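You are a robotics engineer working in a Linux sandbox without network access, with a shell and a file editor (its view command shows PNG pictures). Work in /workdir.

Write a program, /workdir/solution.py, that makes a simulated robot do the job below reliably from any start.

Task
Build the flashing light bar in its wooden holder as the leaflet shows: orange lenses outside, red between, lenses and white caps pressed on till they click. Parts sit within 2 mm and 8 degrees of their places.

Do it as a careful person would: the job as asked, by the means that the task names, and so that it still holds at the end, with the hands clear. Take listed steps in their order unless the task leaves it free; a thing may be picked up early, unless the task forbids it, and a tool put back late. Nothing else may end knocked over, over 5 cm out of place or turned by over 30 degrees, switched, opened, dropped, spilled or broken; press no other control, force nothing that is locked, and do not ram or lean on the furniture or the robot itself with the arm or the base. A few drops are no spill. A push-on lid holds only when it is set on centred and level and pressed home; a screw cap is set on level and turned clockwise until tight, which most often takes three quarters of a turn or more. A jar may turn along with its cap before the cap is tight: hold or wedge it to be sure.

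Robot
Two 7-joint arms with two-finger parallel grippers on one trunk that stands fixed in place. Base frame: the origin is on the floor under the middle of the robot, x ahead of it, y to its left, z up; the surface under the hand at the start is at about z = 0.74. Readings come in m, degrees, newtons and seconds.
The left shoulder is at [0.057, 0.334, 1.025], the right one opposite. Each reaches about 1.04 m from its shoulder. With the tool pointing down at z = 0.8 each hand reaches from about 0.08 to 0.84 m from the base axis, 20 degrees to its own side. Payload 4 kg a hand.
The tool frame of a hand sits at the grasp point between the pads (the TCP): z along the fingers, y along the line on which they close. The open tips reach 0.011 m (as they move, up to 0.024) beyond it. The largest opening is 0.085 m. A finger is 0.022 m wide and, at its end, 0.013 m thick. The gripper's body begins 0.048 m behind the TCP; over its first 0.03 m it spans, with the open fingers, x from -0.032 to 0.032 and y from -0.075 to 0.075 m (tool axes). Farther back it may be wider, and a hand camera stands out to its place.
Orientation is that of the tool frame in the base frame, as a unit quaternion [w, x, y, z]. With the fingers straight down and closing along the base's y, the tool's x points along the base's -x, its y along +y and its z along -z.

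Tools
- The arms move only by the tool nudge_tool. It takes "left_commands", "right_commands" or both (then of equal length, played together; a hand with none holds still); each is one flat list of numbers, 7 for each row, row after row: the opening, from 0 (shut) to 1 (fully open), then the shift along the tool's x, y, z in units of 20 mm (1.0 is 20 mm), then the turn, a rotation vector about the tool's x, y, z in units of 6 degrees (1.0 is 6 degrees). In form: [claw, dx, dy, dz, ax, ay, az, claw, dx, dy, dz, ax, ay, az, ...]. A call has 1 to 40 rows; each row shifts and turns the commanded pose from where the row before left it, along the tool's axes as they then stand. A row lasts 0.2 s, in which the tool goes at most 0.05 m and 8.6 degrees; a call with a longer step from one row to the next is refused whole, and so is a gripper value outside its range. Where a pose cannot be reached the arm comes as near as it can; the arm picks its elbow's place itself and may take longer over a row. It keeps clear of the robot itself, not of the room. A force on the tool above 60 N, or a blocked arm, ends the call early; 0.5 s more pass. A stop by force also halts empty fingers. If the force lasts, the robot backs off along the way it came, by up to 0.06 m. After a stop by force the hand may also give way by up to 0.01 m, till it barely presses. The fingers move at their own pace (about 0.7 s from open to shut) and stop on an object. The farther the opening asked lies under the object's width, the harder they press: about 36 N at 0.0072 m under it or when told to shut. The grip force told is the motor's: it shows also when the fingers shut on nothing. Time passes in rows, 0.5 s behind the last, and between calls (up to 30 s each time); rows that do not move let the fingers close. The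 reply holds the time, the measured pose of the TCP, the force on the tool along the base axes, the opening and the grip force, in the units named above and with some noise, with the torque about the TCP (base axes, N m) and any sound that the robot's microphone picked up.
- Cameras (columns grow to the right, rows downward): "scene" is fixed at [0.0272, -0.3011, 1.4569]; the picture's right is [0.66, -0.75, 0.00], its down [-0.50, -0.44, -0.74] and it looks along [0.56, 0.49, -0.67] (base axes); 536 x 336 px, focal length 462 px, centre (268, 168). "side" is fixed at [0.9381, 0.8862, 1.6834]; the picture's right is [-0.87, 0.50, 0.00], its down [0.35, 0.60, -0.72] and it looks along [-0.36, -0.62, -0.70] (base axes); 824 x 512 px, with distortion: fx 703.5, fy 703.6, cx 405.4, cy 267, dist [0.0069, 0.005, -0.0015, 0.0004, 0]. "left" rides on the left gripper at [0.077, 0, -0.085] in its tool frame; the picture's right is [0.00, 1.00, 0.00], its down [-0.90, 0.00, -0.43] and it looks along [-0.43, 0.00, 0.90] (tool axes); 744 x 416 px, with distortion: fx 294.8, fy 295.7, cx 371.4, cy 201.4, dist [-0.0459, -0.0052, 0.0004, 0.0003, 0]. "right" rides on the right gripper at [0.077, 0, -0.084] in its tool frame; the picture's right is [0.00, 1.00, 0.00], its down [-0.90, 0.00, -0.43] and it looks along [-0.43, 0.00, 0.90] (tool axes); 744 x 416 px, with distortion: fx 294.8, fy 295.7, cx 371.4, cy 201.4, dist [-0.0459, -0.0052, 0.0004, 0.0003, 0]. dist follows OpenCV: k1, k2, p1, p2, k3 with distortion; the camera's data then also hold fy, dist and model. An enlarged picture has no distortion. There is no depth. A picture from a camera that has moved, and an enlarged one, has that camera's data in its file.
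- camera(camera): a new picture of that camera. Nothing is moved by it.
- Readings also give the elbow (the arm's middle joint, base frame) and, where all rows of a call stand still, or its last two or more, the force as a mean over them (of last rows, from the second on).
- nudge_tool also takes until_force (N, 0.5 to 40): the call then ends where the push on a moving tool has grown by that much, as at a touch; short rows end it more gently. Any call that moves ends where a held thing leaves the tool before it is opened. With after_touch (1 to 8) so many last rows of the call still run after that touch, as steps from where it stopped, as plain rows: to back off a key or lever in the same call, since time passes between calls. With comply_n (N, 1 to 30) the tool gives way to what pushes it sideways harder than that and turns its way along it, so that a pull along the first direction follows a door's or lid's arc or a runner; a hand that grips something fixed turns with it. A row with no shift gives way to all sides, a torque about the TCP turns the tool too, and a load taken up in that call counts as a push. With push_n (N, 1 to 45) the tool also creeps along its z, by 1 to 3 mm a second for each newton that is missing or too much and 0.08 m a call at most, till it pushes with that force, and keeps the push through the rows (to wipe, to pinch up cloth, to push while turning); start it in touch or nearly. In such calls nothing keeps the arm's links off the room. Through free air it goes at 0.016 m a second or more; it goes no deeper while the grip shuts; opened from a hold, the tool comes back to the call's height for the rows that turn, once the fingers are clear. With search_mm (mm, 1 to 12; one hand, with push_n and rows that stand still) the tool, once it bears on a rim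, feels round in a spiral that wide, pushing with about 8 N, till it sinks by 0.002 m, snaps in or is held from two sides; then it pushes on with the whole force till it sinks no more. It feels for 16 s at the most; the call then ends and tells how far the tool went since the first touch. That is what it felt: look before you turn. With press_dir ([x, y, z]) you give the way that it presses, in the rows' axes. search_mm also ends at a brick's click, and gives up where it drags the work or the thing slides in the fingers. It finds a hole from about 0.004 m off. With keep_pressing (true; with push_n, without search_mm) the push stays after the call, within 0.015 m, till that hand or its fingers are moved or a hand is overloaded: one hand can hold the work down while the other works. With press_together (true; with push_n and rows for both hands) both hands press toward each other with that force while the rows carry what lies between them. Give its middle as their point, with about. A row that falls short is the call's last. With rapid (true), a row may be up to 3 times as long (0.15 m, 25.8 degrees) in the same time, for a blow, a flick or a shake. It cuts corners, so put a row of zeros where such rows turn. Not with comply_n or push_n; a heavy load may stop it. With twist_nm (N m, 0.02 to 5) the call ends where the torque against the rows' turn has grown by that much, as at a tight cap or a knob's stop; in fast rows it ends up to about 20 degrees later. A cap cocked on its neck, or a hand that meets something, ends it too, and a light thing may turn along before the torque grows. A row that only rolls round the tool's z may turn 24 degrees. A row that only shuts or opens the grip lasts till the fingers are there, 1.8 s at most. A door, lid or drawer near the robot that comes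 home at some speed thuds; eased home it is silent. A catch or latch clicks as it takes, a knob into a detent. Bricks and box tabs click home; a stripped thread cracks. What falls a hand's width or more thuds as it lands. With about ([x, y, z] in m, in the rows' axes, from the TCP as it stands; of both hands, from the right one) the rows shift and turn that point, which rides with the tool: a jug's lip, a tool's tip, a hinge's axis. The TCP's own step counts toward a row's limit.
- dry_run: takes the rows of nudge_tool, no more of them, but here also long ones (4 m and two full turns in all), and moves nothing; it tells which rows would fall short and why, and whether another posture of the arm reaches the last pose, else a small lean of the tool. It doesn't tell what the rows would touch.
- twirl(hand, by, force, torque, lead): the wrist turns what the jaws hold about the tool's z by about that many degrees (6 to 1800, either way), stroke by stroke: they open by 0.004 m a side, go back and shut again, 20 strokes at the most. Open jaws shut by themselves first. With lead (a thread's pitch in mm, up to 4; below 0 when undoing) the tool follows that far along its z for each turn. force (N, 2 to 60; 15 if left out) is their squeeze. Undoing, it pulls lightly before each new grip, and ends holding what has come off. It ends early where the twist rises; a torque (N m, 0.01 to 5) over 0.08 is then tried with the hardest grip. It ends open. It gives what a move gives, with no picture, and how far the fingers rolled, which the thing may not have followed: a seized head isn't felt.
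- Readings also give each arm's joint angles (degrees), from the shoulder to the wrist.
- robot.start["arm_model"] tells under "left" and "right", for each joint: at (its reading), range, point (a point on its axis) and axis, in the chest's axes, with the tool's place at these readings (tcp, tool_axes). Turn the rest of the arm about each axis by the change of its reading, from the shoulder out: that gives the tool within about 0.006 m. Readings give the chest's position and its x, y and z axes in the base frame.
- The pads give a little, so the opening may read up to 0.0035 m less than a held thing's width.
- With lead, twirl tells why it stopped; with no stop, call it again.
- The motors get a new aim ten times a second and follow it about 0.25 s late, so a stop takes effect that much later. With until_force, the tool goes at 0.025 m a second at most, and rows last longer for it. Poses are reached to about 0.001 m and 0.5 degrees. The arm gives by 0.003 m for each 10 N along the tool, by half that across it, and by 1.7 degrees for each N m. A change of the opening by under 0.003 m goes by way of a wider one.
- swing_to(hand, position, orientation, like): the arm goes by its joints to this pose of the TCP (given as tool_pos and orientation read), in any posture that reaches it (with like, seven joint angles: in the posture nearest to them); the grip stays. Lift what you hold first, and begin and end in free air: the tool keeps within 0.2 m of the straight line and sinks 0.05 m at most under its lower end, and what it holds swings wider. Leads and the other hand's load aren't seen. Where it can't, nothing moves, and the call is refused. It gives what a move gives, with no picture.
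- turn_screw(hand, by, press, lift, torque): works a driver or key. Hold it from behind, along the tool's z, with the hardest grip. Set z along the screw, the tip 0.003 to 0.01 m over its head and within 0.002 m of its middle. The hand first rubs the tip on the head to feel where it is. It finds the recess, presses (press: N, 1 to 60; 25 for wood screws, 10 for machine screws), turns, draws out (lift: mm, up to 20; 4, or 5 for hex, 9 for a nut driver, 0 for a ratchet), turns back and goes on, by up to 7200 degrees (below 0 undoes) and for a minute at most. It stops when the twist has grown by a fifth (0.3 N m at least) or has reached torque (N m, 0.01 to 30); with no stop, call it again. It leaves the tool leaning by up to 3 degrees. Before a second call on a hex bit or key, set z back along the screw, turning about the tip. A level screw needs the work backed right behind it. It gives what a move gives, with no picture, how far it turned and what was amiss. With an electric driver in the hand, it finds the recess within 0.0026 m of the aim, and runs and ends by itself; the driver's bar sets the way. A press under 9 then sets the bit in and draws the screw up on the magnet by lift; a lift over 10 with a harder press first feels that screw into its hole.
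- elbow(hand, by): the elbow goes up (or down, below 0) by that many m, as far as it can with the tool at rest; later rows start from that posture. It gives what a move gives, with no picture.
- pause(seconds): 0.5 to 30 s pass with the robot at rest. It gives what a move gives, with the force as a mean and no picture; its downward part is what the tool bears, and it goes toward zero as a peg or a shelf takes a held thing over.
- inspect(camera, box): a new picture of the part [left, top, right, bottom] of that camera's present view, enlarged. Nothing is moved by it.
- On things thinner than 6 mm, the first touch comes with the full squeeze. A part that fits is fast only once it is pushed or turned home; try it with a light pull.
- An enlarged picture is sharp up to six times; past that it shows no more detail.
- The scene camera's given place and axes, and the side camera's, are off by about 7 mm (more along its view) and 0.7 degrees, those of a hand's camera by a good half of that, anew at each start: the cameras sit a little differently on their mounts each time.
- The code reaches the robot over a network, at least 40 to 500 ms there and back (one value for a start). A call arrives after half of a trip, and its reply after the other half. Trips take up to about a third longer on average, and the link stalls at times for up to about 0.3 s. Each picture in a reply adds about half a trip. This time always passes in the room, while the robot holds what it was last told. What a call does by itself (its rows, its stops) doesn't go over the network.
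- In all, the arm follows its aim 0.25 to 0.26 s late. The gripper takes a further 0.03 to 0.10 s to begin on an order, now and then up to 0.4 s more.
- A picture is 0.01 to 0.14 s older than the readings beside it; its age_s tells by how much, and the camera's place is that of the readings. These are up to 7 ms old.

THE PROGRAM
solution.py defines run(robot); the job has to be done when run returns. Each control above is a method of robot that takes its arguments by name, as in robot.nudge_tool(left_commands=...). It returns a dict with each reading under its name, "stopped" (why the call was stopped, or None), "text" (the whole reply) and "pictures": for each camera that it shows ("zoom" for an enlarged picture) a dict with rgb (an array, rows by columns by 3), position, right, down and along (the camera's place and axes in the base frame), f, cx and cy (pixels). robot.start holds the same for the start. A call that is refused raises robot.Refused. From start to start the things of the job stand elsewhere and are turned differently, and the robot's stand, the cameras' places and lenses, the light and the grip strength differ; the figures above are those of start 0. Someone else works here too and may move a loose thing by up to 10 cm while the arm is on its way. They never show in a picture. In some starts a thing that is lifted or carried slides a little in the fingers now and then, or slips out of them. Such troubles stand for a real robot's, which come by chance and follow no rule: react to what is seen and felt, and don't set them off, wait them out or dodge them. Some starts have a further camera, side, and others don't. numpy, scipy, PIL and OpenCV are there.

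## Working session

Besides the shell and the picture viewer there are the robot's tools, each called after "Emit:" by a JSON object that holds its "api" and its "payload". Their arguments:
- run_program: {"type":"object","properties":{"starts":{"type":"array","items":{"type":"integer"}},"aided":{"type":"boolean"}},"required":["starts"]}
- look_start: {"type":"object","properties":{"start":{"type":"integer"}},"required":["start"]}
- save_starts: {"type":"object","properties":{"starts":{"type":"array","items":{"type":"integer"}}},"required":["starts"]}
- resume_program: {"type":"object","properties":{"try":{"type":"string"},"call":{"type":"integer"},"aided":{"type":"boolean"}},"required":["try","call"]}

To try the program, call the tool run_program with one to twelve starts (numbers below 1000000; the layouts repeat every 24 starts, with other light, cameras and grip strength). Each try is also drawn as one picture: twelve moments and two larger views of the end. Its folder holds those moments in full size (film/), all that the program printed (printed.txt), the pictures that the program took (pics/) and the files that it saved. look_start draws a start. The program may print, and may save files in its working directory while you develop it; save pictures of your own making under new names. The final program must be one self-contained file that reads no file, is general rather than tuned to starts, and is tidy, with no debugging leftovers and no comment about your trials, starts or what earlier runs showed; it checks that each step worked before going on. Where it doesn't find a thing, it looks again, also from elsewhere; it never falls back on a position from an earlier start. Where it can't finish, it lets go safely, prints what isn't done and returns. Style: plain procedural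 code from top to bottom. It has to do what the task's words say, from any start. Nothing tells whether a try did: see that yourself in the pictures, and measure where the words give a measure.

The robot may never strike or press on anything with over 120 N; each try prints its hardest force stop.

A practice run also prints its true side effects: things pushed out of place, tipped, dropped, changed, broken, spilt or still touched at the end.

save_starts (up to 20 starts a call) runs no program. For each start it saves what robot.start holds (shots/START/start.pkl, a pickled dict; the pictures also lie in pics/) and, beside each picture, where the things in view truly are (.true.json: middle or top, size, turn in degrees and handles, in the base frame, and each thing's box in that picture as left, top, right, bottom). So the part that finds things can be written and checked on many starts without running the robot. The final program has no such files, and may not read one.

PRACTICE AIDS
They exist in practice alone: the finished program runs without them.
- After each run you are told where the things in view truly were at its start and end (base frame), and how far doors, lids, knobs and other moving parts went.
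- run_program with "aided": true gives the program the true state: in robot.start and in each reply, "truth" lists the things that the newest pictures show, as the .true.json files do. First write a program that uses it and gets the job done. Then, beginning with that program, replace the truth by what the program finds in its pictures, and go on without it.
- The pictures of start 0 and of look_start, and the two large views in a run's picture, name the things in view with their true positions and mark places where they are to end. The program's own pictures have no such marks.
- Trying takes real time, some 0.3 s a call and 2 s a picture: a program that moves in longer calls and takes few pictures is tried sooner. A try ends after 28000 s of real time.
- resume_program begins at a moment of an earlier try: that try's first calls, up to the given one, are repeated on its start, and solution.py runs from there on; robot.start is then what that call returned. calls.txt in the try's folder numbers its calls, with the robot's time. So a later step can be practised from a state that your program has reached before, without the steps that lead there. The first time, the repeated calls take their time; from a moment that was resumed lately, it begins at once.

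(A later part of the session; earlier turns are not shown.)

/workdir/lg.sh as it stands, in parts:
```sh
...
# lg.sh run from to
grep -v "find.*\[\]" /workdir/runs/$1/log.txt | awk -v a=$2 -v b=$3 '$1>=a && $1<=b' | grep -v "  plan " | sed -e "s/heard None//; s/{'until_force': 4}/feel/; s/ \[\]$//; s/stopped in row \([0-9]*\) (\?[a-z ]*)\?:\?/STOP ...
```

```bash
cd /workdir && for s in 48 54; do awk '$1>105' runs/023_start$s/log.txt | grep -v "until_force\|find.*\[\]\|look #\|part-goal\|TRUE\|TAKE\|  took" | sed -e 's/  */ /g; s/heard None//; s/play //' | cut -c1-135 | grep -v "{} miss \[-\?[01]\.[0-9] -\?[01]\.[0-9] -\?[01]\.[0-9]\]" | head -64; echo; done
```

```text
 116.2 find flasher ['[4.0 255.3 0.7] y-54 t2 q0.86', '[113.7 162.2 0.7] y-156 t1 q0.84'] t 4.4
 116.2 find cover ['[98.0 9.8 -0.0] y-98 t0 q0.79'] t 1.9
 116.2 plan cap [-55.5 199.4 14.1] t 0.9 left cost 45.9 yaw 14 lean 38 w 15.0/24.0 z 27.7 seat None
 132.7 find cap ['[-55.8 200.1 0.3] y1 t0 q1.00'] t 0.3
 132.7 plan cap [-55.9 200.1 14.4] t 1.4 left cost 44.9 yaw 16 lean 38 w 15.0/24.0 z 28.0 seat None
 144.2 Trouble: the fingers did not close on the cap as they should
 144.2 plan cap [-55.9 200.1 14.4] t 1.3 left cost 46.1 yaw 46 lean 38 w 15.0/24.0 z 28.0 seat None
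 148.8 find cap ['[-45.1 204.5 0.3] y0 t0 q0.97'] t 0.3
 148.8 plan cap [-45.1 204.5 14.4] t 1.1 left cost 46.0 yaw 15 lean 38 w 15.0/24.0 z 28.0 seat None
 153.9 find cap ['[-45.3 204.8 0.3] y-0 t0 q1.00'] t 0.3
 153.9 plan cap [-45.3 204.8 14.4] t 0.9 left cost 45.0 yaw 15 lean 38 w 15.0/24.0 z 28.0 seat None
 163.1 carry 85 to [13.2 198.8 26.1] yaw 135 lean 45
 172.0 joints [-51.9, 76.2, -64.5, 117.9, 125.2, 21.4, -47.2] F [-0.8, -0.1, 0.6]
 175.5 SET cap ('[27.0 187.9 6.4]', 50.0, 88)
 175.5 plan cap [25.2 185.4 14.1] t 1.7 left cost 46.3 yaw 15 lean 38 w 15.0/24.0 z 27.7 seat None
 183.5 find cap ['[30.4 182.1 7.8] y47 t90 q0.96'] t 0.9
 183.5 plan cap [20.1 191.8 7.8] t 0.8 left cost 20.4 yaw 137 lean 29 w 15.0/24.0 z 28.7 seat None
 192.9 find cap ['[27.2 187.5 0.4] y1 t0 q0.94'] t 0.3
 192.9 plan cap [27.2 187.5 14.5] t 1.4 left cost 46.3 yaw 16 lean 38 w 15.0/24.0 z 28.1 seat None
 201.8 find cap ['[30.2 182.4 7.8] y46 t90 q0.96'] t 0.9
 201.8 plan cap [19.9 192.1 7.9] t 0.5 left cost 20.4 yaw 136 lean 29 w 15.0/24.0 z 28.7 seat None
 210.8 find cap ['[27.2 187.6 0.4] y1 t0 q0.97'] t 0.3
 210.8 plan cap [27.2 187.6 14.5] t 1.4 left cost 46.3 yaw 16 lean 38 w 15.0/24.0 z 28.1 seat None
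 210.8 Trouble: no steady view of the cap
 210.8 plan cap [27.2 187.6 14.5] t 1.2 left cost 46.3 yaw 16 lean 38 w 15.0/24.0 z 28.1 seat None
 220.8 find cap ['[30.2 182.0 7.8] y46 t90 q0.96'] t 0.6
 220.8 plan cap [20.0 191.7 7.8] t 0.4 left cost 20.4 yaw 136 lean 29 w 15.0/24.0 z 28.7 seat None
 229.3 find cap ['[27.1 187.5 0.4] y1 t0 q0.92'] t 0.3
 229.3 plan cap [27.1 187.5 14.5] t 1.0 left cost 46.3 yaw 16 lean 38 w 15.0/24.0 z 28.1 seat None
 237.7 find cap ['[30.2 182.4 7.8] y47 t90 q0.96'] t 0.6
 237.7 plan cap [19.9 192.0 7.8] t 0.6 left cost 20.4 yaw 137 lean 29 w 15.0/24.0 z 28.6 seat None
 246.4 find cap ['[27.1 187.8 0.4] y1 t0 q0.97'] t 0.4
 246.4 plan cap [27.1 187.8 14.5] t 1.1 left cost 46.3 yaw 16 lean 38 w 15.0/24.0 z 28.1 seat None
 246.4 Trouble: no steady view of the cap
 246.4 plan cap [27.1 187.8 14.5] t 1.1 left cost 46.3 yaw 16 lean 38 w 15.0/24.0 z 28.1 seat None
 256.3 find cap ['[30.3 182.2 7.8] y46 t90 q0.96'] t 0.6
 256.3 plan cap [20.1 191.9 7.8] t 0.4 left cost 20.4 yaw 136 lean 29 w 15.0/24.0 z 28.6 seat None
 264.8 find cap ['[27.2 187.7 0.4] y1 t0 q0.94'] t 0.2
 264.8 plan cap [27.2 187.7 14.5] t 0.9 left cost 46.3 yaw 16 lean 38 w 15.0/24.0 z 28.1 seat None
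 273.1 find cap ['[29.9 182.0 7.8] y46 t90 q0.96'] t 0.8
 273.1 plan cap [19.6 191.7 7.8] t 0.5 left cost 20.4 yaw 136 lean 29 w 15.0/24.0 z 28.7 seat None
 281.9 find cap ['[27.1 187.6 0.3] y1 t0 q0.93'] t 0.3
 281.9 plan cap [27.1 187.6 14.4] t 1.4 left cost 46.3 yaw 16 lean 38 w 15.0/24.0 z 28.0 seat None
 281.9 Trouble: no steady view of the cap
 281.9 plan cap [27.1 187.6 14.4] t 0.9 left cost 46.3 yaw 16 lean 38 w 15.0/24.0 z 28.0 seat None
 291.7 find cap ['[30.4 182.0 7.8] y47 t90 q0.96'] t 0.8
 291.7 plan cap [20.2 191.6 7.8] t 0.7 left cost 20.4 yaw 137 lean 29 w 15.0/24.0 z 28.7 seat None
 300.7 find cap ['[27.1 187.7 0.4] y1 t0 q0.97'] t 0.3
 300.7 plan cap [27.1 187.7 14.5] t 1.0 left cost 46.3 yaw 16 lean 38 w 15.0/24.0 z 28.1 seat None
 309.2 find cap ['[30.2 182.3 7.8] y46 t90 q0.96'] t 0.7
 309.2 plan cap [20.0 192.0 7.8] t 0.4 left cost 20.4 yaw 136 lean 29 w 15.0/24.0 z 28.6 seat None
 317.7 find cap ['[27.2 187.6 0.4] y1 t0 q0.94'] t 0.2
 317.7 plan cap [27.2 187.6 14.5] t 1.1 left cost 46.3 yaw 16 lean 38 w 15.0/24.0 z 28.1 seat None
 317.7 Trouble: no steady view of the cap
 317.7 plan cap [27.2 187.6 14.5] t 0.9 left cost 46.3 yaw 16 lean 38 w 15.0/24.0 z 28.1 seat None
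 327.1 find cap ['[30.0 182.1 7.8] y46 t90 q0.96'] t 0.7
 327.1 plan cap [19.8 191.8 7.8] t 0.4 left cost 20.4 yaw 136 lean 29 w 15.0/24.0 z 28.7 seat None
 335.8 find cap ['[27.1 187.8 0.4] y1 t0 q0.94'] t 0.3
 335.8 plan cap [27.1 187.8 14.5] t 1.0 left cost 46.3 yaw 16 lean 38 w 15.0/24.0 z 28.1 seat None
 344.3 find cap ['[30.6 182.3 7.8] y47 t90 q0.96'] t 0.6
 344.3 plan cap [20.3 192.0 7.8] t 0.5 left cost 20.4 yaw 137 lean 29 w 15.0/24.0 z 28.7 seat None
 352.9 find cap ['[27.1 187.5 0.4] y1 t0 q0.93'] t 0.3
 352.9 plan cap [27.1 187.5 14.5] t 0.9 left cost 46.3 yaw 16 lean 38 w 15.0/24.0 z 28.1 seat None
 352.9 Trouble: no steady view of the cap

 115.5 find flasher ['[132.8 212.0 -0.8] y54 t0 q0.82'] t 3.7
 115.5 find cap ['[86.8 214.3 0.1] y0 t0 q1.00'] t 1.7
 115.5 plan cap [-34.7 167.5 14.2] t 1.0 left cost 46.6 yaw 15 lean 38 w 15.0/24.0 z 27.3 seat None
 130.9 find cap ['[-34.9 167.3 0.4] y0 t0 q0.97'] t 0.3
 130.9 plan cap [-34.9 167.3 14.5] t 1.8 left cost 45.6 yaw 15 lean 38 w 15.0/24.0 z 27.6 seat None
 141.1 carry 85 to [-2.9 198.9 26.3] yaw 135 lean 45
 149.9 joints [-9.8, 56.4, -28.4, 112.1, 20.9, -20.4, 23.4] F [-0.4, 0.1, 0.0]
 153.3 SET cap ('[10.9 188.1 6.9]', 46.0, 90)
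 153.3 plan cap [10.3 186.9 14.1] t 1.2 left cost 46.7 yaw 15 lean 38 w 15.0/24.0 z 27.2 seat None
 160.8 find cap ['[14.3 182.5 7.8] y48 t90 q0.96'] t 0.8
 160.8 plan cap [3.8 192.0 7.8] t 0.5 left cost 22.1 yaw 138 lean 15 w 15.0/24.0 z 27.9 seat None
 169.4 find cap ['[11.1 188.2 0.4] y1 t0 q0.89'] t 0.3
 169.4 plan cap [11.1 188.2 14.5] t 1.8 left cost 46.7 yaw 16 lean 38 w 15.0/24.0 z 27.6 seat None
 178.5 find cap ['[14.2 182.3 7.8] y48 t90 q0.96'] t 1.0
 178.5 plan cap [3.7 191.7 7.8] t 0.7 left cost 22.1 yaw 138 lean 15 w 15.0/24.0 z 27.9 seat None
 187.6 find cap ['[10.9 188.0 0.3] y1 t0 q0.88'] t 0.3
 187.6 plan cap [10.9 188.0 14.4] t 1.6 left cost 46.7 yaw 16 lean 38 w 15.0/24.0 z 27.6 seat None
 187.6 Trouble: no steady view of the cap
 187.6 plan cap [10.9 188.0 14.4] t 1.4 left cost 46.7 yaw 16 lean 38 w 15.0/24.0 z 27.6 seat None
 197.9 find cap ['[14.0 182.3 7.7] y48 t90 q0.96'] t 1.0
 197.9 plan cap [3.6 191.8 7.7] t 0.7 left cost 22.1 yaw 138 lean 15 w 15.0/24.0 z 27.8 seat None
 206.9 find cap ['[10.9 187.9 0.4] y1 t0 q0.89'] t 0.3
 206.9 plan cap [10.9 187.9 14.5] t 1.7 left cost 46.7 yaw 16 lean 38 w 15.0/24.0 z 27.6 seat None
 215.9 find cap ['[14.2 182.5 7.7] y48 t90 q0.96'] t 0.8
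 215.9 plan cap [3.8 192.0 7.7] t 0.5 left cost 22.1 yaw 138 lean 15 w 15.0/24.0 z 27.8 seat None
 224.5 find cap ['[10.8 188.0 0.4] y1 t0 q0.89'] t 0.3
 224.5 plan cap [10.8 188.0 14.5] t 1.2 left cost 46.7 yaw 16 lean 38 w 15.0/24.0 z 27.6 seat None
 224.5 Trouble: no steady view of the cap
 224.5 plan cap [10.8 188.0 14.5] t 0.9 left cost 46.7 yaw 16 lean 38 w 15.0/24.0 z 27.6 seat None
 233.9 find cap ['[14.4 182.7 7.8] y47 t90 q0.96'] t 0.7
 233.9 plan cap [4.0 192.2 7.8] t 0.5 left cost 22.1 yaw 138 lean 15 w 15.0/24.0 z 27.9 seat None
 242.4 find cap ['[10.9 188.0 0.4] y1 t0 q0.89'] t 0.2
 242.4 plan cap [10.9 188.0 14.5] t 1.2 left cost 46.7 yaw 16 lean 38 w 15.0/24.0 z 27.6 seat None
 250.8 find cap ['[14.4 182.4 7.8] y48 t90 q0.96'] t 0.9
 250.8 plan cap [3.9 191.9 7.8] t 0.6 left cost 22.1 yaw 138 lean 15 w 15.0/24.0 z 27.9 seat None
 259.5 find cap ['[11.0 188.1 0.4] y1 t0 q0.88'] t 0.2
 259.5 plan cap [11.0 188.1 14.5] t 1.0 left cost 46.7 yaw 16 lean 38 w 15.0/24.0 z 27.6 seat None
 259.5 Trouble: no steady view of the cap
 259.5 plan cap [11.0 188.1 14.5] t 1.6 left cost 46.7 yaw 16 lean 38 w 15.0/24.0 z 27.6 seat None
 269.3 find cap ['[14.4 182.4 7.8] y48 t90 q0.96'] t 0.8
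 269.3 plan cap [4.0 191.9 7.8] t 0.4 left cost 22.1 yaw 138 lean 15 w 15.0/24.0 z 27.9 seat None
 277.9 find cap ['[11.1 187.9 0.4] y1 t0 q0.89'] t 0.2
 277.9 plan cap [11.1 187.9 14.5] t 1.0 left cost 46.7 yaw 16 lean 38 w 15.0/24.0 z 27.6 seat None
 286.1 find cap ['[14.3 182.7 7.8] y48 t90 q0.96'] t 0.7
 286.1 plan cap [3.9 192.2 7.8] t 0.5 left cost 22.1 yaw 138 lean 15 w 15.0/24.0 z 27.9 seat None
 294.5 find cap ['[11.1 188.1 0.4] y1 t0 q0.89'] t 0.3
 294.5 plan cap [11.1 188.1 14.5] t 1.2 left cost 46.7 yaw 16 lean 38 w 15.0/24.0 z 27.6 seat None
 294.5 Trouble: no steady view of the cap
 294.5 plan cap [11.1 188.1 14.5] t 1.2 left cost 46.7 yaw 16 lean 38 w 15.0/24.0 z 27.6 seat None
 304.1 find cap ['[14.1 182.5 7.8] y48 t90 q0.96'] t 0.7
 304.1 plan cap [3.7 192.0 7.8] t 0.5 left cost 22.1 yaw 138 lean 15 w 15.0/24.0 z 27.9 seat None
 312.5 find cap ['[11.0 188.0 0.4] y1 t0 q0.88'] t 0.2
 312.5 plan cap [11.0 188.0 14.5] t 1.0 left cost 46.7 yaw 16 lean 38 w 15.0/24.0 z 27.6 seat None
 320.8 find cap ['[14.6 182.3 7.8] y48 t90 q0.96'] t 0.6
 320.8 plan cap [4.1 191.8 7.8] t 0.4 left cost 22.1 yaw 138 lean 15 w 15.0/24.0 z 27.9 seat None
 328.9 find cap ['[11.1 188.3 0.4] y1 t0 q0.89'] t 0.3
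 328.9 plan cap [11.1 188.3 14.5] t 1.0 left cost 46.7 yaw 16 lean 38 w 15.0/24.0 z 27.6 seat None
 328.9 Trouble: no steady view of the cap
 328.9 plan cap [11.1 188.3 14.5] t 1.0 left cost 46.7 yaw 16 lean 38 w 15.0/24.0 z 27.6 seat None
 338.2 find cap ['[14.5 182.7 7.8] y48 t90 q0.96'] t 0.8
 338.2 plan cap [4.1 192.2 7.8] t 0.4 left cost 22.1 yaw 138 lean 15 w 15.0/24.0 z 28.0 seat None
 346.4 find cap ['[10.7 188.3 0.4] y1 t0 q0.87'] t 0.2
 346.4 plan cap [10.7 188.3 14.5] t 0.9 left cost 46.7 yaw 16 lean 38 w 15.0/24.0 z 27.6 seat None
 354.6 find cap ['[14.2 182.4 7.7] y48 t90 q0.96'] t 0.8
```

```bash
cd /workdir && for s in 48 54; do awk '$1>356' runs/023_start$s/log.txt | grep -v "until_force\|find.*\[\]\|look #\|part-goal\|TRUE\|TAKE\|  took" | sed -e 's/  */ /g; s/heard None//; s/play //' | cut -c1-165 | grep -v "{} miss \[-\?[01]\.[0-9] -\?[01]\.[0-9] -\?[01]\.[0-9]\]" | grep -v " cap" | head -32; echo; done
```

```text
 366.8 find lens ['[-113.2 -139.5 0.3] y-1 t0 q1.00'] t 0.1
 366.8 plan orange lens [-113.2 -139.5 20.3] t 0.8 right cost 36.9 yaw -16 lean 38 w 38.5/47.5 z 26.7 seat None
 376.6 carry 85 to [-130.9 -146.9 26.7] yaw -135 lean 70
 381.6 right {} miss [3.6 7.1 40.2] F [-0.9, -0.5, -0.5] w 39.1/32N  []
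 381.6 Trouble: the right arm fell short of a pose
 382.9 carry 85 to [-130.9 -154.9 26.7] yaw -135 lean 70
 384.5 right {} miss [4.8 16.2 40.5] F [0.7, 0.8, 0.6] w 39.1/32N  []
 384.5 >>> Trouble: the right arm fell short of a pose
 384.5 plan orange lens [-113.2 -139.5 20.3] t 0.7 right cost 37.9 yaw -16 lean 38 w 38.5/47.5 z 26.7 seat None
 389.8 Trouble: the orange lens slipped out of the fingers
 389.8 plan orange lens [-34.2 -191.3 20.3] t 0.7 right cost 38.0 yaw -15 lean 38 w 38.5/47.5 z 26.7 seat None
 392.9 Trouble: the orange lens is not where it was seen
 397.0 find lens ['[-33.3 -191.8 0.3] y-1 t0 q0.97', '[62.6 -211.9 19.9] y-0 t180 q0.94', '[-105.8 -124.2 8.3] y-1 t15 q0.92', '[-138.8 -50.1 -0.0] y0 t0 q0.88'] t 3
 397.0 plan orange lens [-106.3 -129.5 27.6] t 0.7 right cost 33.6 yaw -91 lean 38 w 38.7/47.7 z 33.6 seat None
 407.2 find lens ['[-105.9 -126.5 0.2] y0 t0 q1.00'] t 0.1
 407.2 plan orange lens [-105.9 -126.5 20.2] t 0.8 right cost 37.6 yaw -90 lean 38 w 38.5/47.5 z 26.6 seat None
 416.9 carry 85 to [-106.8 -138.8 27.2] yaw -135 lean 70
 422.9 right {} miss [2.1 6.2 40.5] F [0.0, 0.2, 0.4] w 38.9/32N  []
 422.9 Trouble: the right arm fell short of a pose
 424.2 carry 85 to [-114.8 -146.8 27.2] yaw -135 lean 70
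 425.9 right {} miss [10.3 14.0 40.4] F [0.1, 0.4, 0.0] w 38.9/33N  []
 425.9 >>> Trouble: the right arm fell short of a pose
 425.9 plan orange lens [-105.9 -126.5 20.2] t 1.2 right cost 37.9 yaw -15 lean 38 w 38.5/47.5 z 26.6 seat None
 433.5 Trouble: the orange lens slipped out of the fingers
 433.5 plan orange lens [-33.3 -191.8 20.3] t 1.2 right cost 38.0 yaw -16 lean 38 w 38.5/47.5 z 26.7 seat None
 437.2 find lens ['[-32.8 -191.8 0.3] y0 t0 q1.00'] t 0.2
 437.2 plan orange lens [-32.8 -191.8 20.3] t 1.4 right cost 37.0 yaw -15 lean 38 w 38.5/47.5 z 26.7 seat None
 447.5 carry 85 to [-58.9 -202.9 27.8] yaw -135 lean 70
 454.5 right {} miss [0.8 -1.2 6.7] F [2.1, 0.6, 20.6] w 38.8/34N  []
 454.5 Trouble: the right arm fell short of a pose
 455.9 carry 85 to [-74.9 -202.9 27.8] yaw -135 lean 70
 458.1 right {} miss [-2.8 3.2 9.9] F [0.5, -7.5, 35.1] w 38.8/33N  []

 363.2 plan orange lens [-120.0 -99.4 20.2] t 0.7 right cost 37.7 yaw -16 lean 38 w 38.5/47.5 z 26.2 seat None
 382.2 find lens ['[-119.7 -99.6 0.5] y0 t0 q1.00'] t 0.1
 382.2 plan orange lens [-119.7 -99.6 20.5] t 0.7 right cost 36.7 yaw -15 lean 38 w 38.5/47.5 z 26.5 seat None
 391.7 carry 85 to [-131.1 -107.1 27.9] yaw -135 lean 70
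 396.6 right {} miss [1.1 7.1 40.3] F [0.5, -0.9, -0.5] w 38.7/42N  []
 396.6 Trouble: the right arm fell short of a pose
 398.0 carry 85 to [-131.1 -115.1 27.9] yaw -135 lean 70
 399.7 right {} miss [3.4 14.3 40.3] F [-0.4, -0.1, -0.1] w 38.7/41N  []
 399.7 >>> Trouble: the right arm fell short of a pose
 399.7 plan orange lens [-119.7 -99.6 20.5] t 0.9 right cost 37.7 yaw -15 lean 38 w 38.5/47.5 z 26.5 seat None
 405.3 Trouble: the orange lens slipped out of the fingers
 405.3 plan orange lens [-69.3 -208.2 20.4] t 0.6 right cost 37.7 yaw -31 lean 38 w 38.5/47.5 z 26.4 seat None
 408.5 Trouble: the orange lens is not where it was seen
 412.9 find lens ['[-67.4 -203.9 11.0] y-41 t43 q0.92', '[-79.7 -44.0 19.2] y6 t175 q0.84'] t 4.0
 412.9 plan orange lens [-79.7 -44.0 19.2] t 1.2 right cost 36.6 yaw -39 lean 38 w 38.8/47.8 z 24.9 seat None
 422.6 Trouble: the orange lens is not where it was seen
 422.6 plan orange lens [-76.4 -214.2 25.6] t 0.7 right cost 26.1 yaw -131 lean 29 w 38.5/47.5 z 30.5 seat None
 429.6 find lens ['[-70.1 -209.4 0.8] y0 t0 q0.96'] t 0.2
 429.6 plan orange lens [-70.1 -209.3 20.8] t 0.8 right cost 37.7 yaw -30 lean 38 w 38.5/47.5 z 26.7 seat None
 437.1 Trouble: the orange lens is not where it was seen
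 441.6 find lens ['[-66.8 -208.4 7.7] y-2 t17 q0.92', '[-80.7 -44.2 20.0] y-1 t180 q0.86'] t 3.7
 441.6 plan orange lens [-80.7 -44.2 20.0] t 1.3 right cost 38.1 yaw -46 lean 38 w 38.5/47.5 z 25.9 seat None
 451.3 Trouble: the orange lens is not where it was seen
 451.3 plan orange lens [-72.6 -208.5 26.8] t 0.8 right cost 34.1 yaw -167 lean 38 w 39.0/48.0 z 32.2 seat None
 459.4 right {} miss [-8.7 14.2 -0.3] F [0.5, 0.9, -0.4] w 47.3/0N  []
 459.4 Trouble: the right arm fell short of a pose
 459.4 SEEN flasher [-6.7 -63.0 -14.0](0.0 0.0 66.1) False
 459.4 SEEN flasher [-6.7 -63.0 -14.0](0.0 0.0 66.1) False
 459.4 plan flasher [-62.8 78.8 6.0] t 1.4 right cost 39.0 yaw -24 lean 38 w 21.0/30.0 z 25.9 seat None
 468.6 Trouble: the flasher is not where it was seen
 468.6 SEEN flasher [-159.3 -34.9 -14.0](0.0 0.0 47.4) False
 468.6 SEEN flasher [-159.3 -34.9 -14.0](0.0 0.0 47.4) False
```

View /workdir/runs/023_start48/film.png

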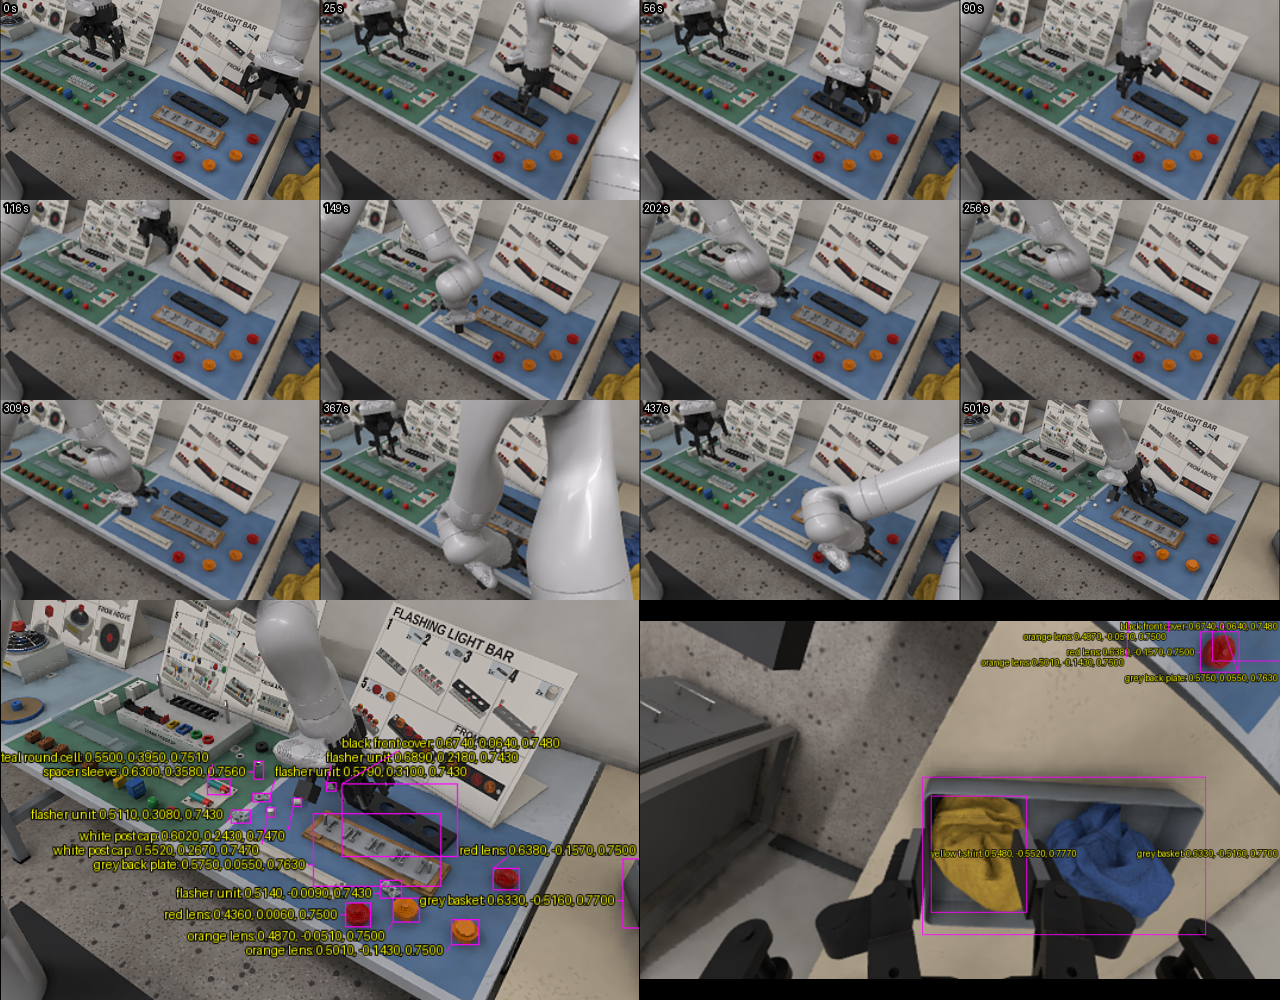

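```bash
cd /workdir && wc -l src/*.py dbg/*.py && cat mk.sh && cat src/10_base.py
```

```text
  295 src/10_base.py
  145 src/20_outline.py
  252 src/30_finding.py
  193 src/40_stock.py
  197 src/50_planning.py
  312 src/60_assembly.py
   83 dbg/90_debug.py
   33 dbg/x1.py
   41 dbg/x2.py
   47 dbg/x3.py
   33 dbg/x4.py
 1631 total
#!/bin/bash
cd /workdir
if [ "$1" = final ]; then cat src/*.py > solution.py; else cat src/*.py dbg/90_debug.py $@ > solution.py; fi
python -c "import ast;ast.parse(open('solution.py').read())" && wc -l solution.py
"""Builds the flashing light bar: flasher boards, front cover, post caps, lenses.

Each hand first calibrates its camera on the wooden holder. Every part is then looked at from just
above, gripped, looked at again in the fingers, and set in by touch. A part that lies askew, too far
away or too close to something is first set down on free mat and gripped anew.
"""
import functools
import itertools

import cv2
import numpy as np
from scipy.ndimage import gaussian_filter1d, map_coordinates
from scipy.spatial.transform import Rotation
from scipy.special import ndtr

MM = 0.001
UP = np.array([0.0, 0.0, 1.0])
TABLE = 0.74
CARRY = TABLE + 0.085          # TCP height at which the fingers and their load clear the work
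SIDE = {"left": 1, "right": -1}
FULL_OPENING = 85 * MM
ROW_UNITS = np.repeat([20 * MM, np.radians(6)], 3)
REACH = 0.72                   # shoulder to wrist, with the elbow still a little bent
YAW_RANGE = (-20, 280)         # of the left hand; the right one's is its mirror image
TOUCH = 4                      # N

arms = {}                      # what is known of each arm: its build, its camera, what it holds
now = {}                       # the newest readings
work = {}                      # the holder, the rest beside it, and where other things stand
parts = []                     # the parts that have been seen


class Trouble(Exception):
    """A step did not work as planned."""


# ---------------------------------------------------------------- frames

def rotation(vector):
    return cv2.Rodrigues(np.array(vector, float))[0]


def turn(axis, degrees):
    return rotation(np.radians(degrees) * np.asarray(axis))


def heading(degrees):
    return np.array([np.cos(np.radians(degrees)), np.sin(np.radians(degrees)), 0.0])


def bearing(vector):
    return np.degrees(np.arctan2(vector[1], vector[0]))


def wrap(degrees):
    return (degrees + 180) % 360 - 180


def frame(position, axes=np.eye(3)):
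    pose = np.eye(4)
    pose[:3, :3], pose[:3, 3] = axes, position
    return pose


def shifted(pose, shift):
    return frame(pose[:3, 3] + shift, pose[:3, :3])


def above(pose, mm):
    return shifted(pose, UP * mm * MM)


def ahead(pose, length):
    return shifted(pose, pose[:3, 2] * length)


def nudged(pose, change):
    """The pose moved by six numbers along and about its own axes (m, radians)."""
    return pose @ frame(change[:3], rotation(change[3:6]))


def change_between(start, end):
    change = np.linalg.inv(start) @ end
    return np.append(change[:3, 3], Rotation.from_matrix(change[:3, :3]).as_rotvec())


def apply(pose, points):
    return np.asarray(points) @ pose[:3, :3].T + pose[:3, 3]


def distance(a, b, axes=3):
    return np.linalg.norm(a[:axes, 3] - b[:axes, 3])


def angle_between(a, b):
    return np.degrees(np.linalg.norm(change_between(a, b)[3:]))


def tilt_of(pose):
    return np.degrees(np.arccos(np.clip(pose[2, 2], -1, 1)))


def fingers_down(yaw, lean=0):
    """Tool axes with the fingers down, or leaning toward the heading yaw, which the camera faces."""
    return turn(UP, yaw) @ turn([0, 1, 0], 180 - lean)


# ---------------------------------------------------------------- the arms

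def note(reply):
    now.update(reply, heard=reply.get("heard"))
    now["clicked"] = now.get("clicked") or "snap" in str(reply.get("heard"))
    return reply


def tool_pose(hand):
    w, x, y, z = now[hand + "_orientation"]
    return frame(now[hand + "_tool_pos"], Rotation.from_quat([x, y, z, w]).as_matrix())


def opening(hand):
    return now[hand + "_grip_width"]


def tip_reach(width):
    """How far the finger tips stand beyond the TCP at an opening."""
    return np.interp(width / MM, [0, 21, 34, 48, 64, 85], [24.2, 24.2, 23.2, 21.2, 17.8, 11]) * MM


def set_up_arms(robot):
    note(robot.start)
    chest = frame(now["chest position"], np.array(now["chest axes"]).T)
    for hand in SIDE:
        model = robot.start["arm_model"][hand]
        picture = robot.start["pictures"][hand]
        arms[hand] = {
            "shoulder": apply(chest, model["point"][1]),
            "length": np.linalg.norm(np.subtract(model["tcp"], model["point"][5])),
            "width": FULL_OPENING, "load": None,
            "lens": picture, "fix": np.zeros(6),
            "mount": np.linalg.inv(tool_pose(hand)) @ make_view(picture)["pose"],
        }


def stretch(hand, position, axes):
    wrist = position - axes[:3, 2] * arms[hand]["length"]
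    return np.linalg.norm(wrist - arms[hand]["shoulder"], axis=-1)


def wrist_yaw(hand, axes):
    """The tool's yaw, counted along the way that this wrist can turn."""
    level = np.cross(axes[:3, 1], UP) if abs(axes[2, 1]) < abs(axes[2, 0]) else -axes[:3, 0]
    low = sum(YAW_RANGE) / 2 - 180
    return SIDE[hand] * ((SIDE[hand] * bearing(level) - low) % 360 + low)


def can_reach(hand, position, axes):
    """Whether the hand can work at that position (or those), and hover over it."""
    turnable = YAW_RANGE[0] <= SIDE[hand] * wrist_yaw(hand, axes) <= YAW_RANGE[1]
    return turnable & (np.maximum(stretch(hand, position, axes), stretch(hand, position + UP * 0.06, axes)) < REACH)


def path(hand, start, goal, step):
    """Poses from start to goal; the wrist turns the way that it can."""
    yaws = wrist_yaw(hand, start), wrist_yaw(hand, goal)
    leans = [Rotation.from_matrix(pose[:3, :3] @ fingers_down(yaw).T).as_rotvec()
             for pose, yaw in zip((start, goal), yaws)]
    swing = abs(yaws[1] - yaws[0]) + np.degrees(np.linalg.norm(leans[1] - leans[0]))
    count = int(max(distance(start, goal) / step, swing / 7.5)) + 1
    return [frame(start[:3, 3] + (goal[:3, 3] - start[:3, 3]) * t,
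                  rotation(leans[0] + (leans[1] - leans[0]) * t) @ fingers_down(yaws[0] + (yaws[1] - yaws[0]) * t))
            for t in np.arange(1, count + 1) / count]


def play(robot, hand, poses, **options):
    """Sends the poses as rows, counted from where the hand is."""
    for first in range(0, len(poses), 40):
        steps = [tool_pose(hand)] + poses[first:first + 40]
        rows = [[arms[hand]["width"] / FULL_OPENING, *change_between(a, b).round(6) / ROW_UNITS]
                for a, b in zip(steps, steps[1:])]
        if note(robot.nudge_tool(**{hand + "_commands": np.ravel(rows).tolist()}, **options))["stopped"]:
            break


def move(robot, hand, *goals, step=40 * MM, **options):
    poses = [tool_pose(hand)]
    for goal in goals:
        poses += path(hand, poses[-1], goal, step)
    play(robot, hand, poses[1:], **options)


def feel_toward(robot, hand, *goals, step=5 * MM):
    """Moves slowly by the goals, or till a touch; tells how far the hand is from the last, along its fingers."""
    move(robot, hand, *goals, step=step, until_force=TOUCH)
    return change_between(tool_pose(hand), goals[-1])[2]


def set_fingers(robot, hand, width):
    arms[hand]["width"] = float(np.clip(width, 0, FULL_OPENING))
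    play(robot, hand, [tool_pose(hand)])


def raised(pose, height=CARRY):
    return shifted(pose, UP * max(height - pose[2, 3], 0))


def check_load(hand):
    load = arms[hand]["load"]
    if load and opening(hand) < max(load["width"] / 2, arms[hand]["width"] + 0.7 * MM):
        arms[hand]["load"] = None
        forget(load["part"])
        work["lost at"] = tool_pose(hand)[:3, 3]
        raise Trouble(f"the {load['part']['name']} slipped out of the fingers")


def travel(robot, hand, goal, height=CARRY):
    """Goes up, across and down to the goal, with the other hand out of the way."""
    for other in SIDE:
        if other != hand:
            park(robot, other)
    arms[hand]["parked"] = False
    start, end = raised(tool_pose(hand), height), raised(goal, height)
    move(robot, hand, start, start, end, end, goal, goal)
    check_load(hand)
    if distance(tool_pose(hand), goal) > 12 * MM or angle_between(tool_pose(hand), goal) > 3:
        raise Trouble(f"the {hand} arm fell short of a pose")


def park(robot, hand, swing=False):
    """Takes the hand to its own side; by a swing, into a posture that leaves the wrist free to turn."""
    arm = arms[hand]
    if arm.get("parked"):
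        return
    goal = frame(arm["shoulder"] + [0.36, SIDE[hand] * 0.08, -0.02], fingers_down(SIDE[hand] * 60))
    x, y, z, w = Rotation.from_matrix(goal[:3, :3]).as_quat()
    if not swing:
        move(robot, hand, raised(tool_pose(hand), CARRY + 0.06), goal)
    try:
        note(robot.swing_to(hand=hand, position=goal[:3, 3].tolist(), orientation=[w, x, y, z],
                            like=[-25, 15, -20, 105, 5, 60, 100]))
    except robot.Refused:
        move(robot, hand, goal)
    arm["parked"] = True


# ---------------------------------------------------------------- cameras

def make_view(picture):
    axes = np.stack([picture["right"], picture["down"], picture["along"]], axis=1)
    told = frame(picture["position"], Rotation.from_matrix(axes).as_matrix())
    return dict(picture, told=told, pose=told)


def project(view, points, pose=None):
    """Pixel places (column, row) of points in the base frame."""
    pose = view["pose"] if pose is None else pose
    local = (np.asarray(points) - pose[:3, 3]) @ pose[:3, :3]
    depth = np.maximum(local[..., 2], 1e-3)
    x, y = local[..., 0] / depth, local[..., 1] / depth
    if "dist" in view:
        k1, k2, p1, p2, k3 = view["dist"]
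        r2 = np.minimum(x * x + y * y, 3.0)
        k = 1 + r2 * (k1 + r2 * (k2 + r2 * k3))
        x, y = (x * k + 2 * p1 * x * y + p2 * (r2 + 2 * x * x),
                y * k + 2 * p2 * x * y + p1 * (r2 + 2 * y * y))
    return np.stack([view["f"] * x + view["cx"] - 0.5,
                     view.get("fy", view["f"]) * y + view["cy"] - 0.5], axis=-1)


def look(robot, hand, points=None, margin=10):
    """A picture of the hand's camera, enlarged on the points if any are given."""
    arm = arms[hand]
    if points is None:
        picture = note(robot.camera(camera=hand))["pictures"][hand]
    else:
        pixels = project(arm["lens"], points, nudged(tool_pose(hand) @ arm["mount"], arm["fix"]))
        size = np.array(arm["lens"]["rgb"].shape[1::-1])
        span = size * np.clip(max((np.ptp(pixels, axis=0) + 2 * margin) / size), 1 / 6, 0.85)
        corner = np.clip((pixels.min(0) + pixels.max(0) - span) / 2, 0, size - span)
        box = [int(v) for v in (*corner, *(corner + span))]
        picture = note(robot.inspect(camera=hand, box=box))["pictures"]["zoom"]
    carried = tool_pose(hand) @ arm["mount"]
    return dict(make_view(picture), carried=carried, pose=nudged(carried, arm["fix"]),
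                tool=tool_pose(hand), opening=opening(hand))


def view_from(robot, hand, target, yaw, away, lean=0):
    """Takes the camera to where it sees the target from that far away, clear of the fingers."""
    across = heading(bearing(target - arms[hand]["shoulder"]) - 90)
    sight = arms[hand]["mount"][:3, 3] + away * np.array([-0.26, 0, 0.966])
    for degrees in range(lean, 60, 2):
        axes = turn(across, degrees) @ fingers_down(SIDE[hand] * yaw)
        if stretch(hand, target - axes @ sight, axes) < REACH:
            break
    travel(robot, hand, frame(target - axes @ sight, axes))
```

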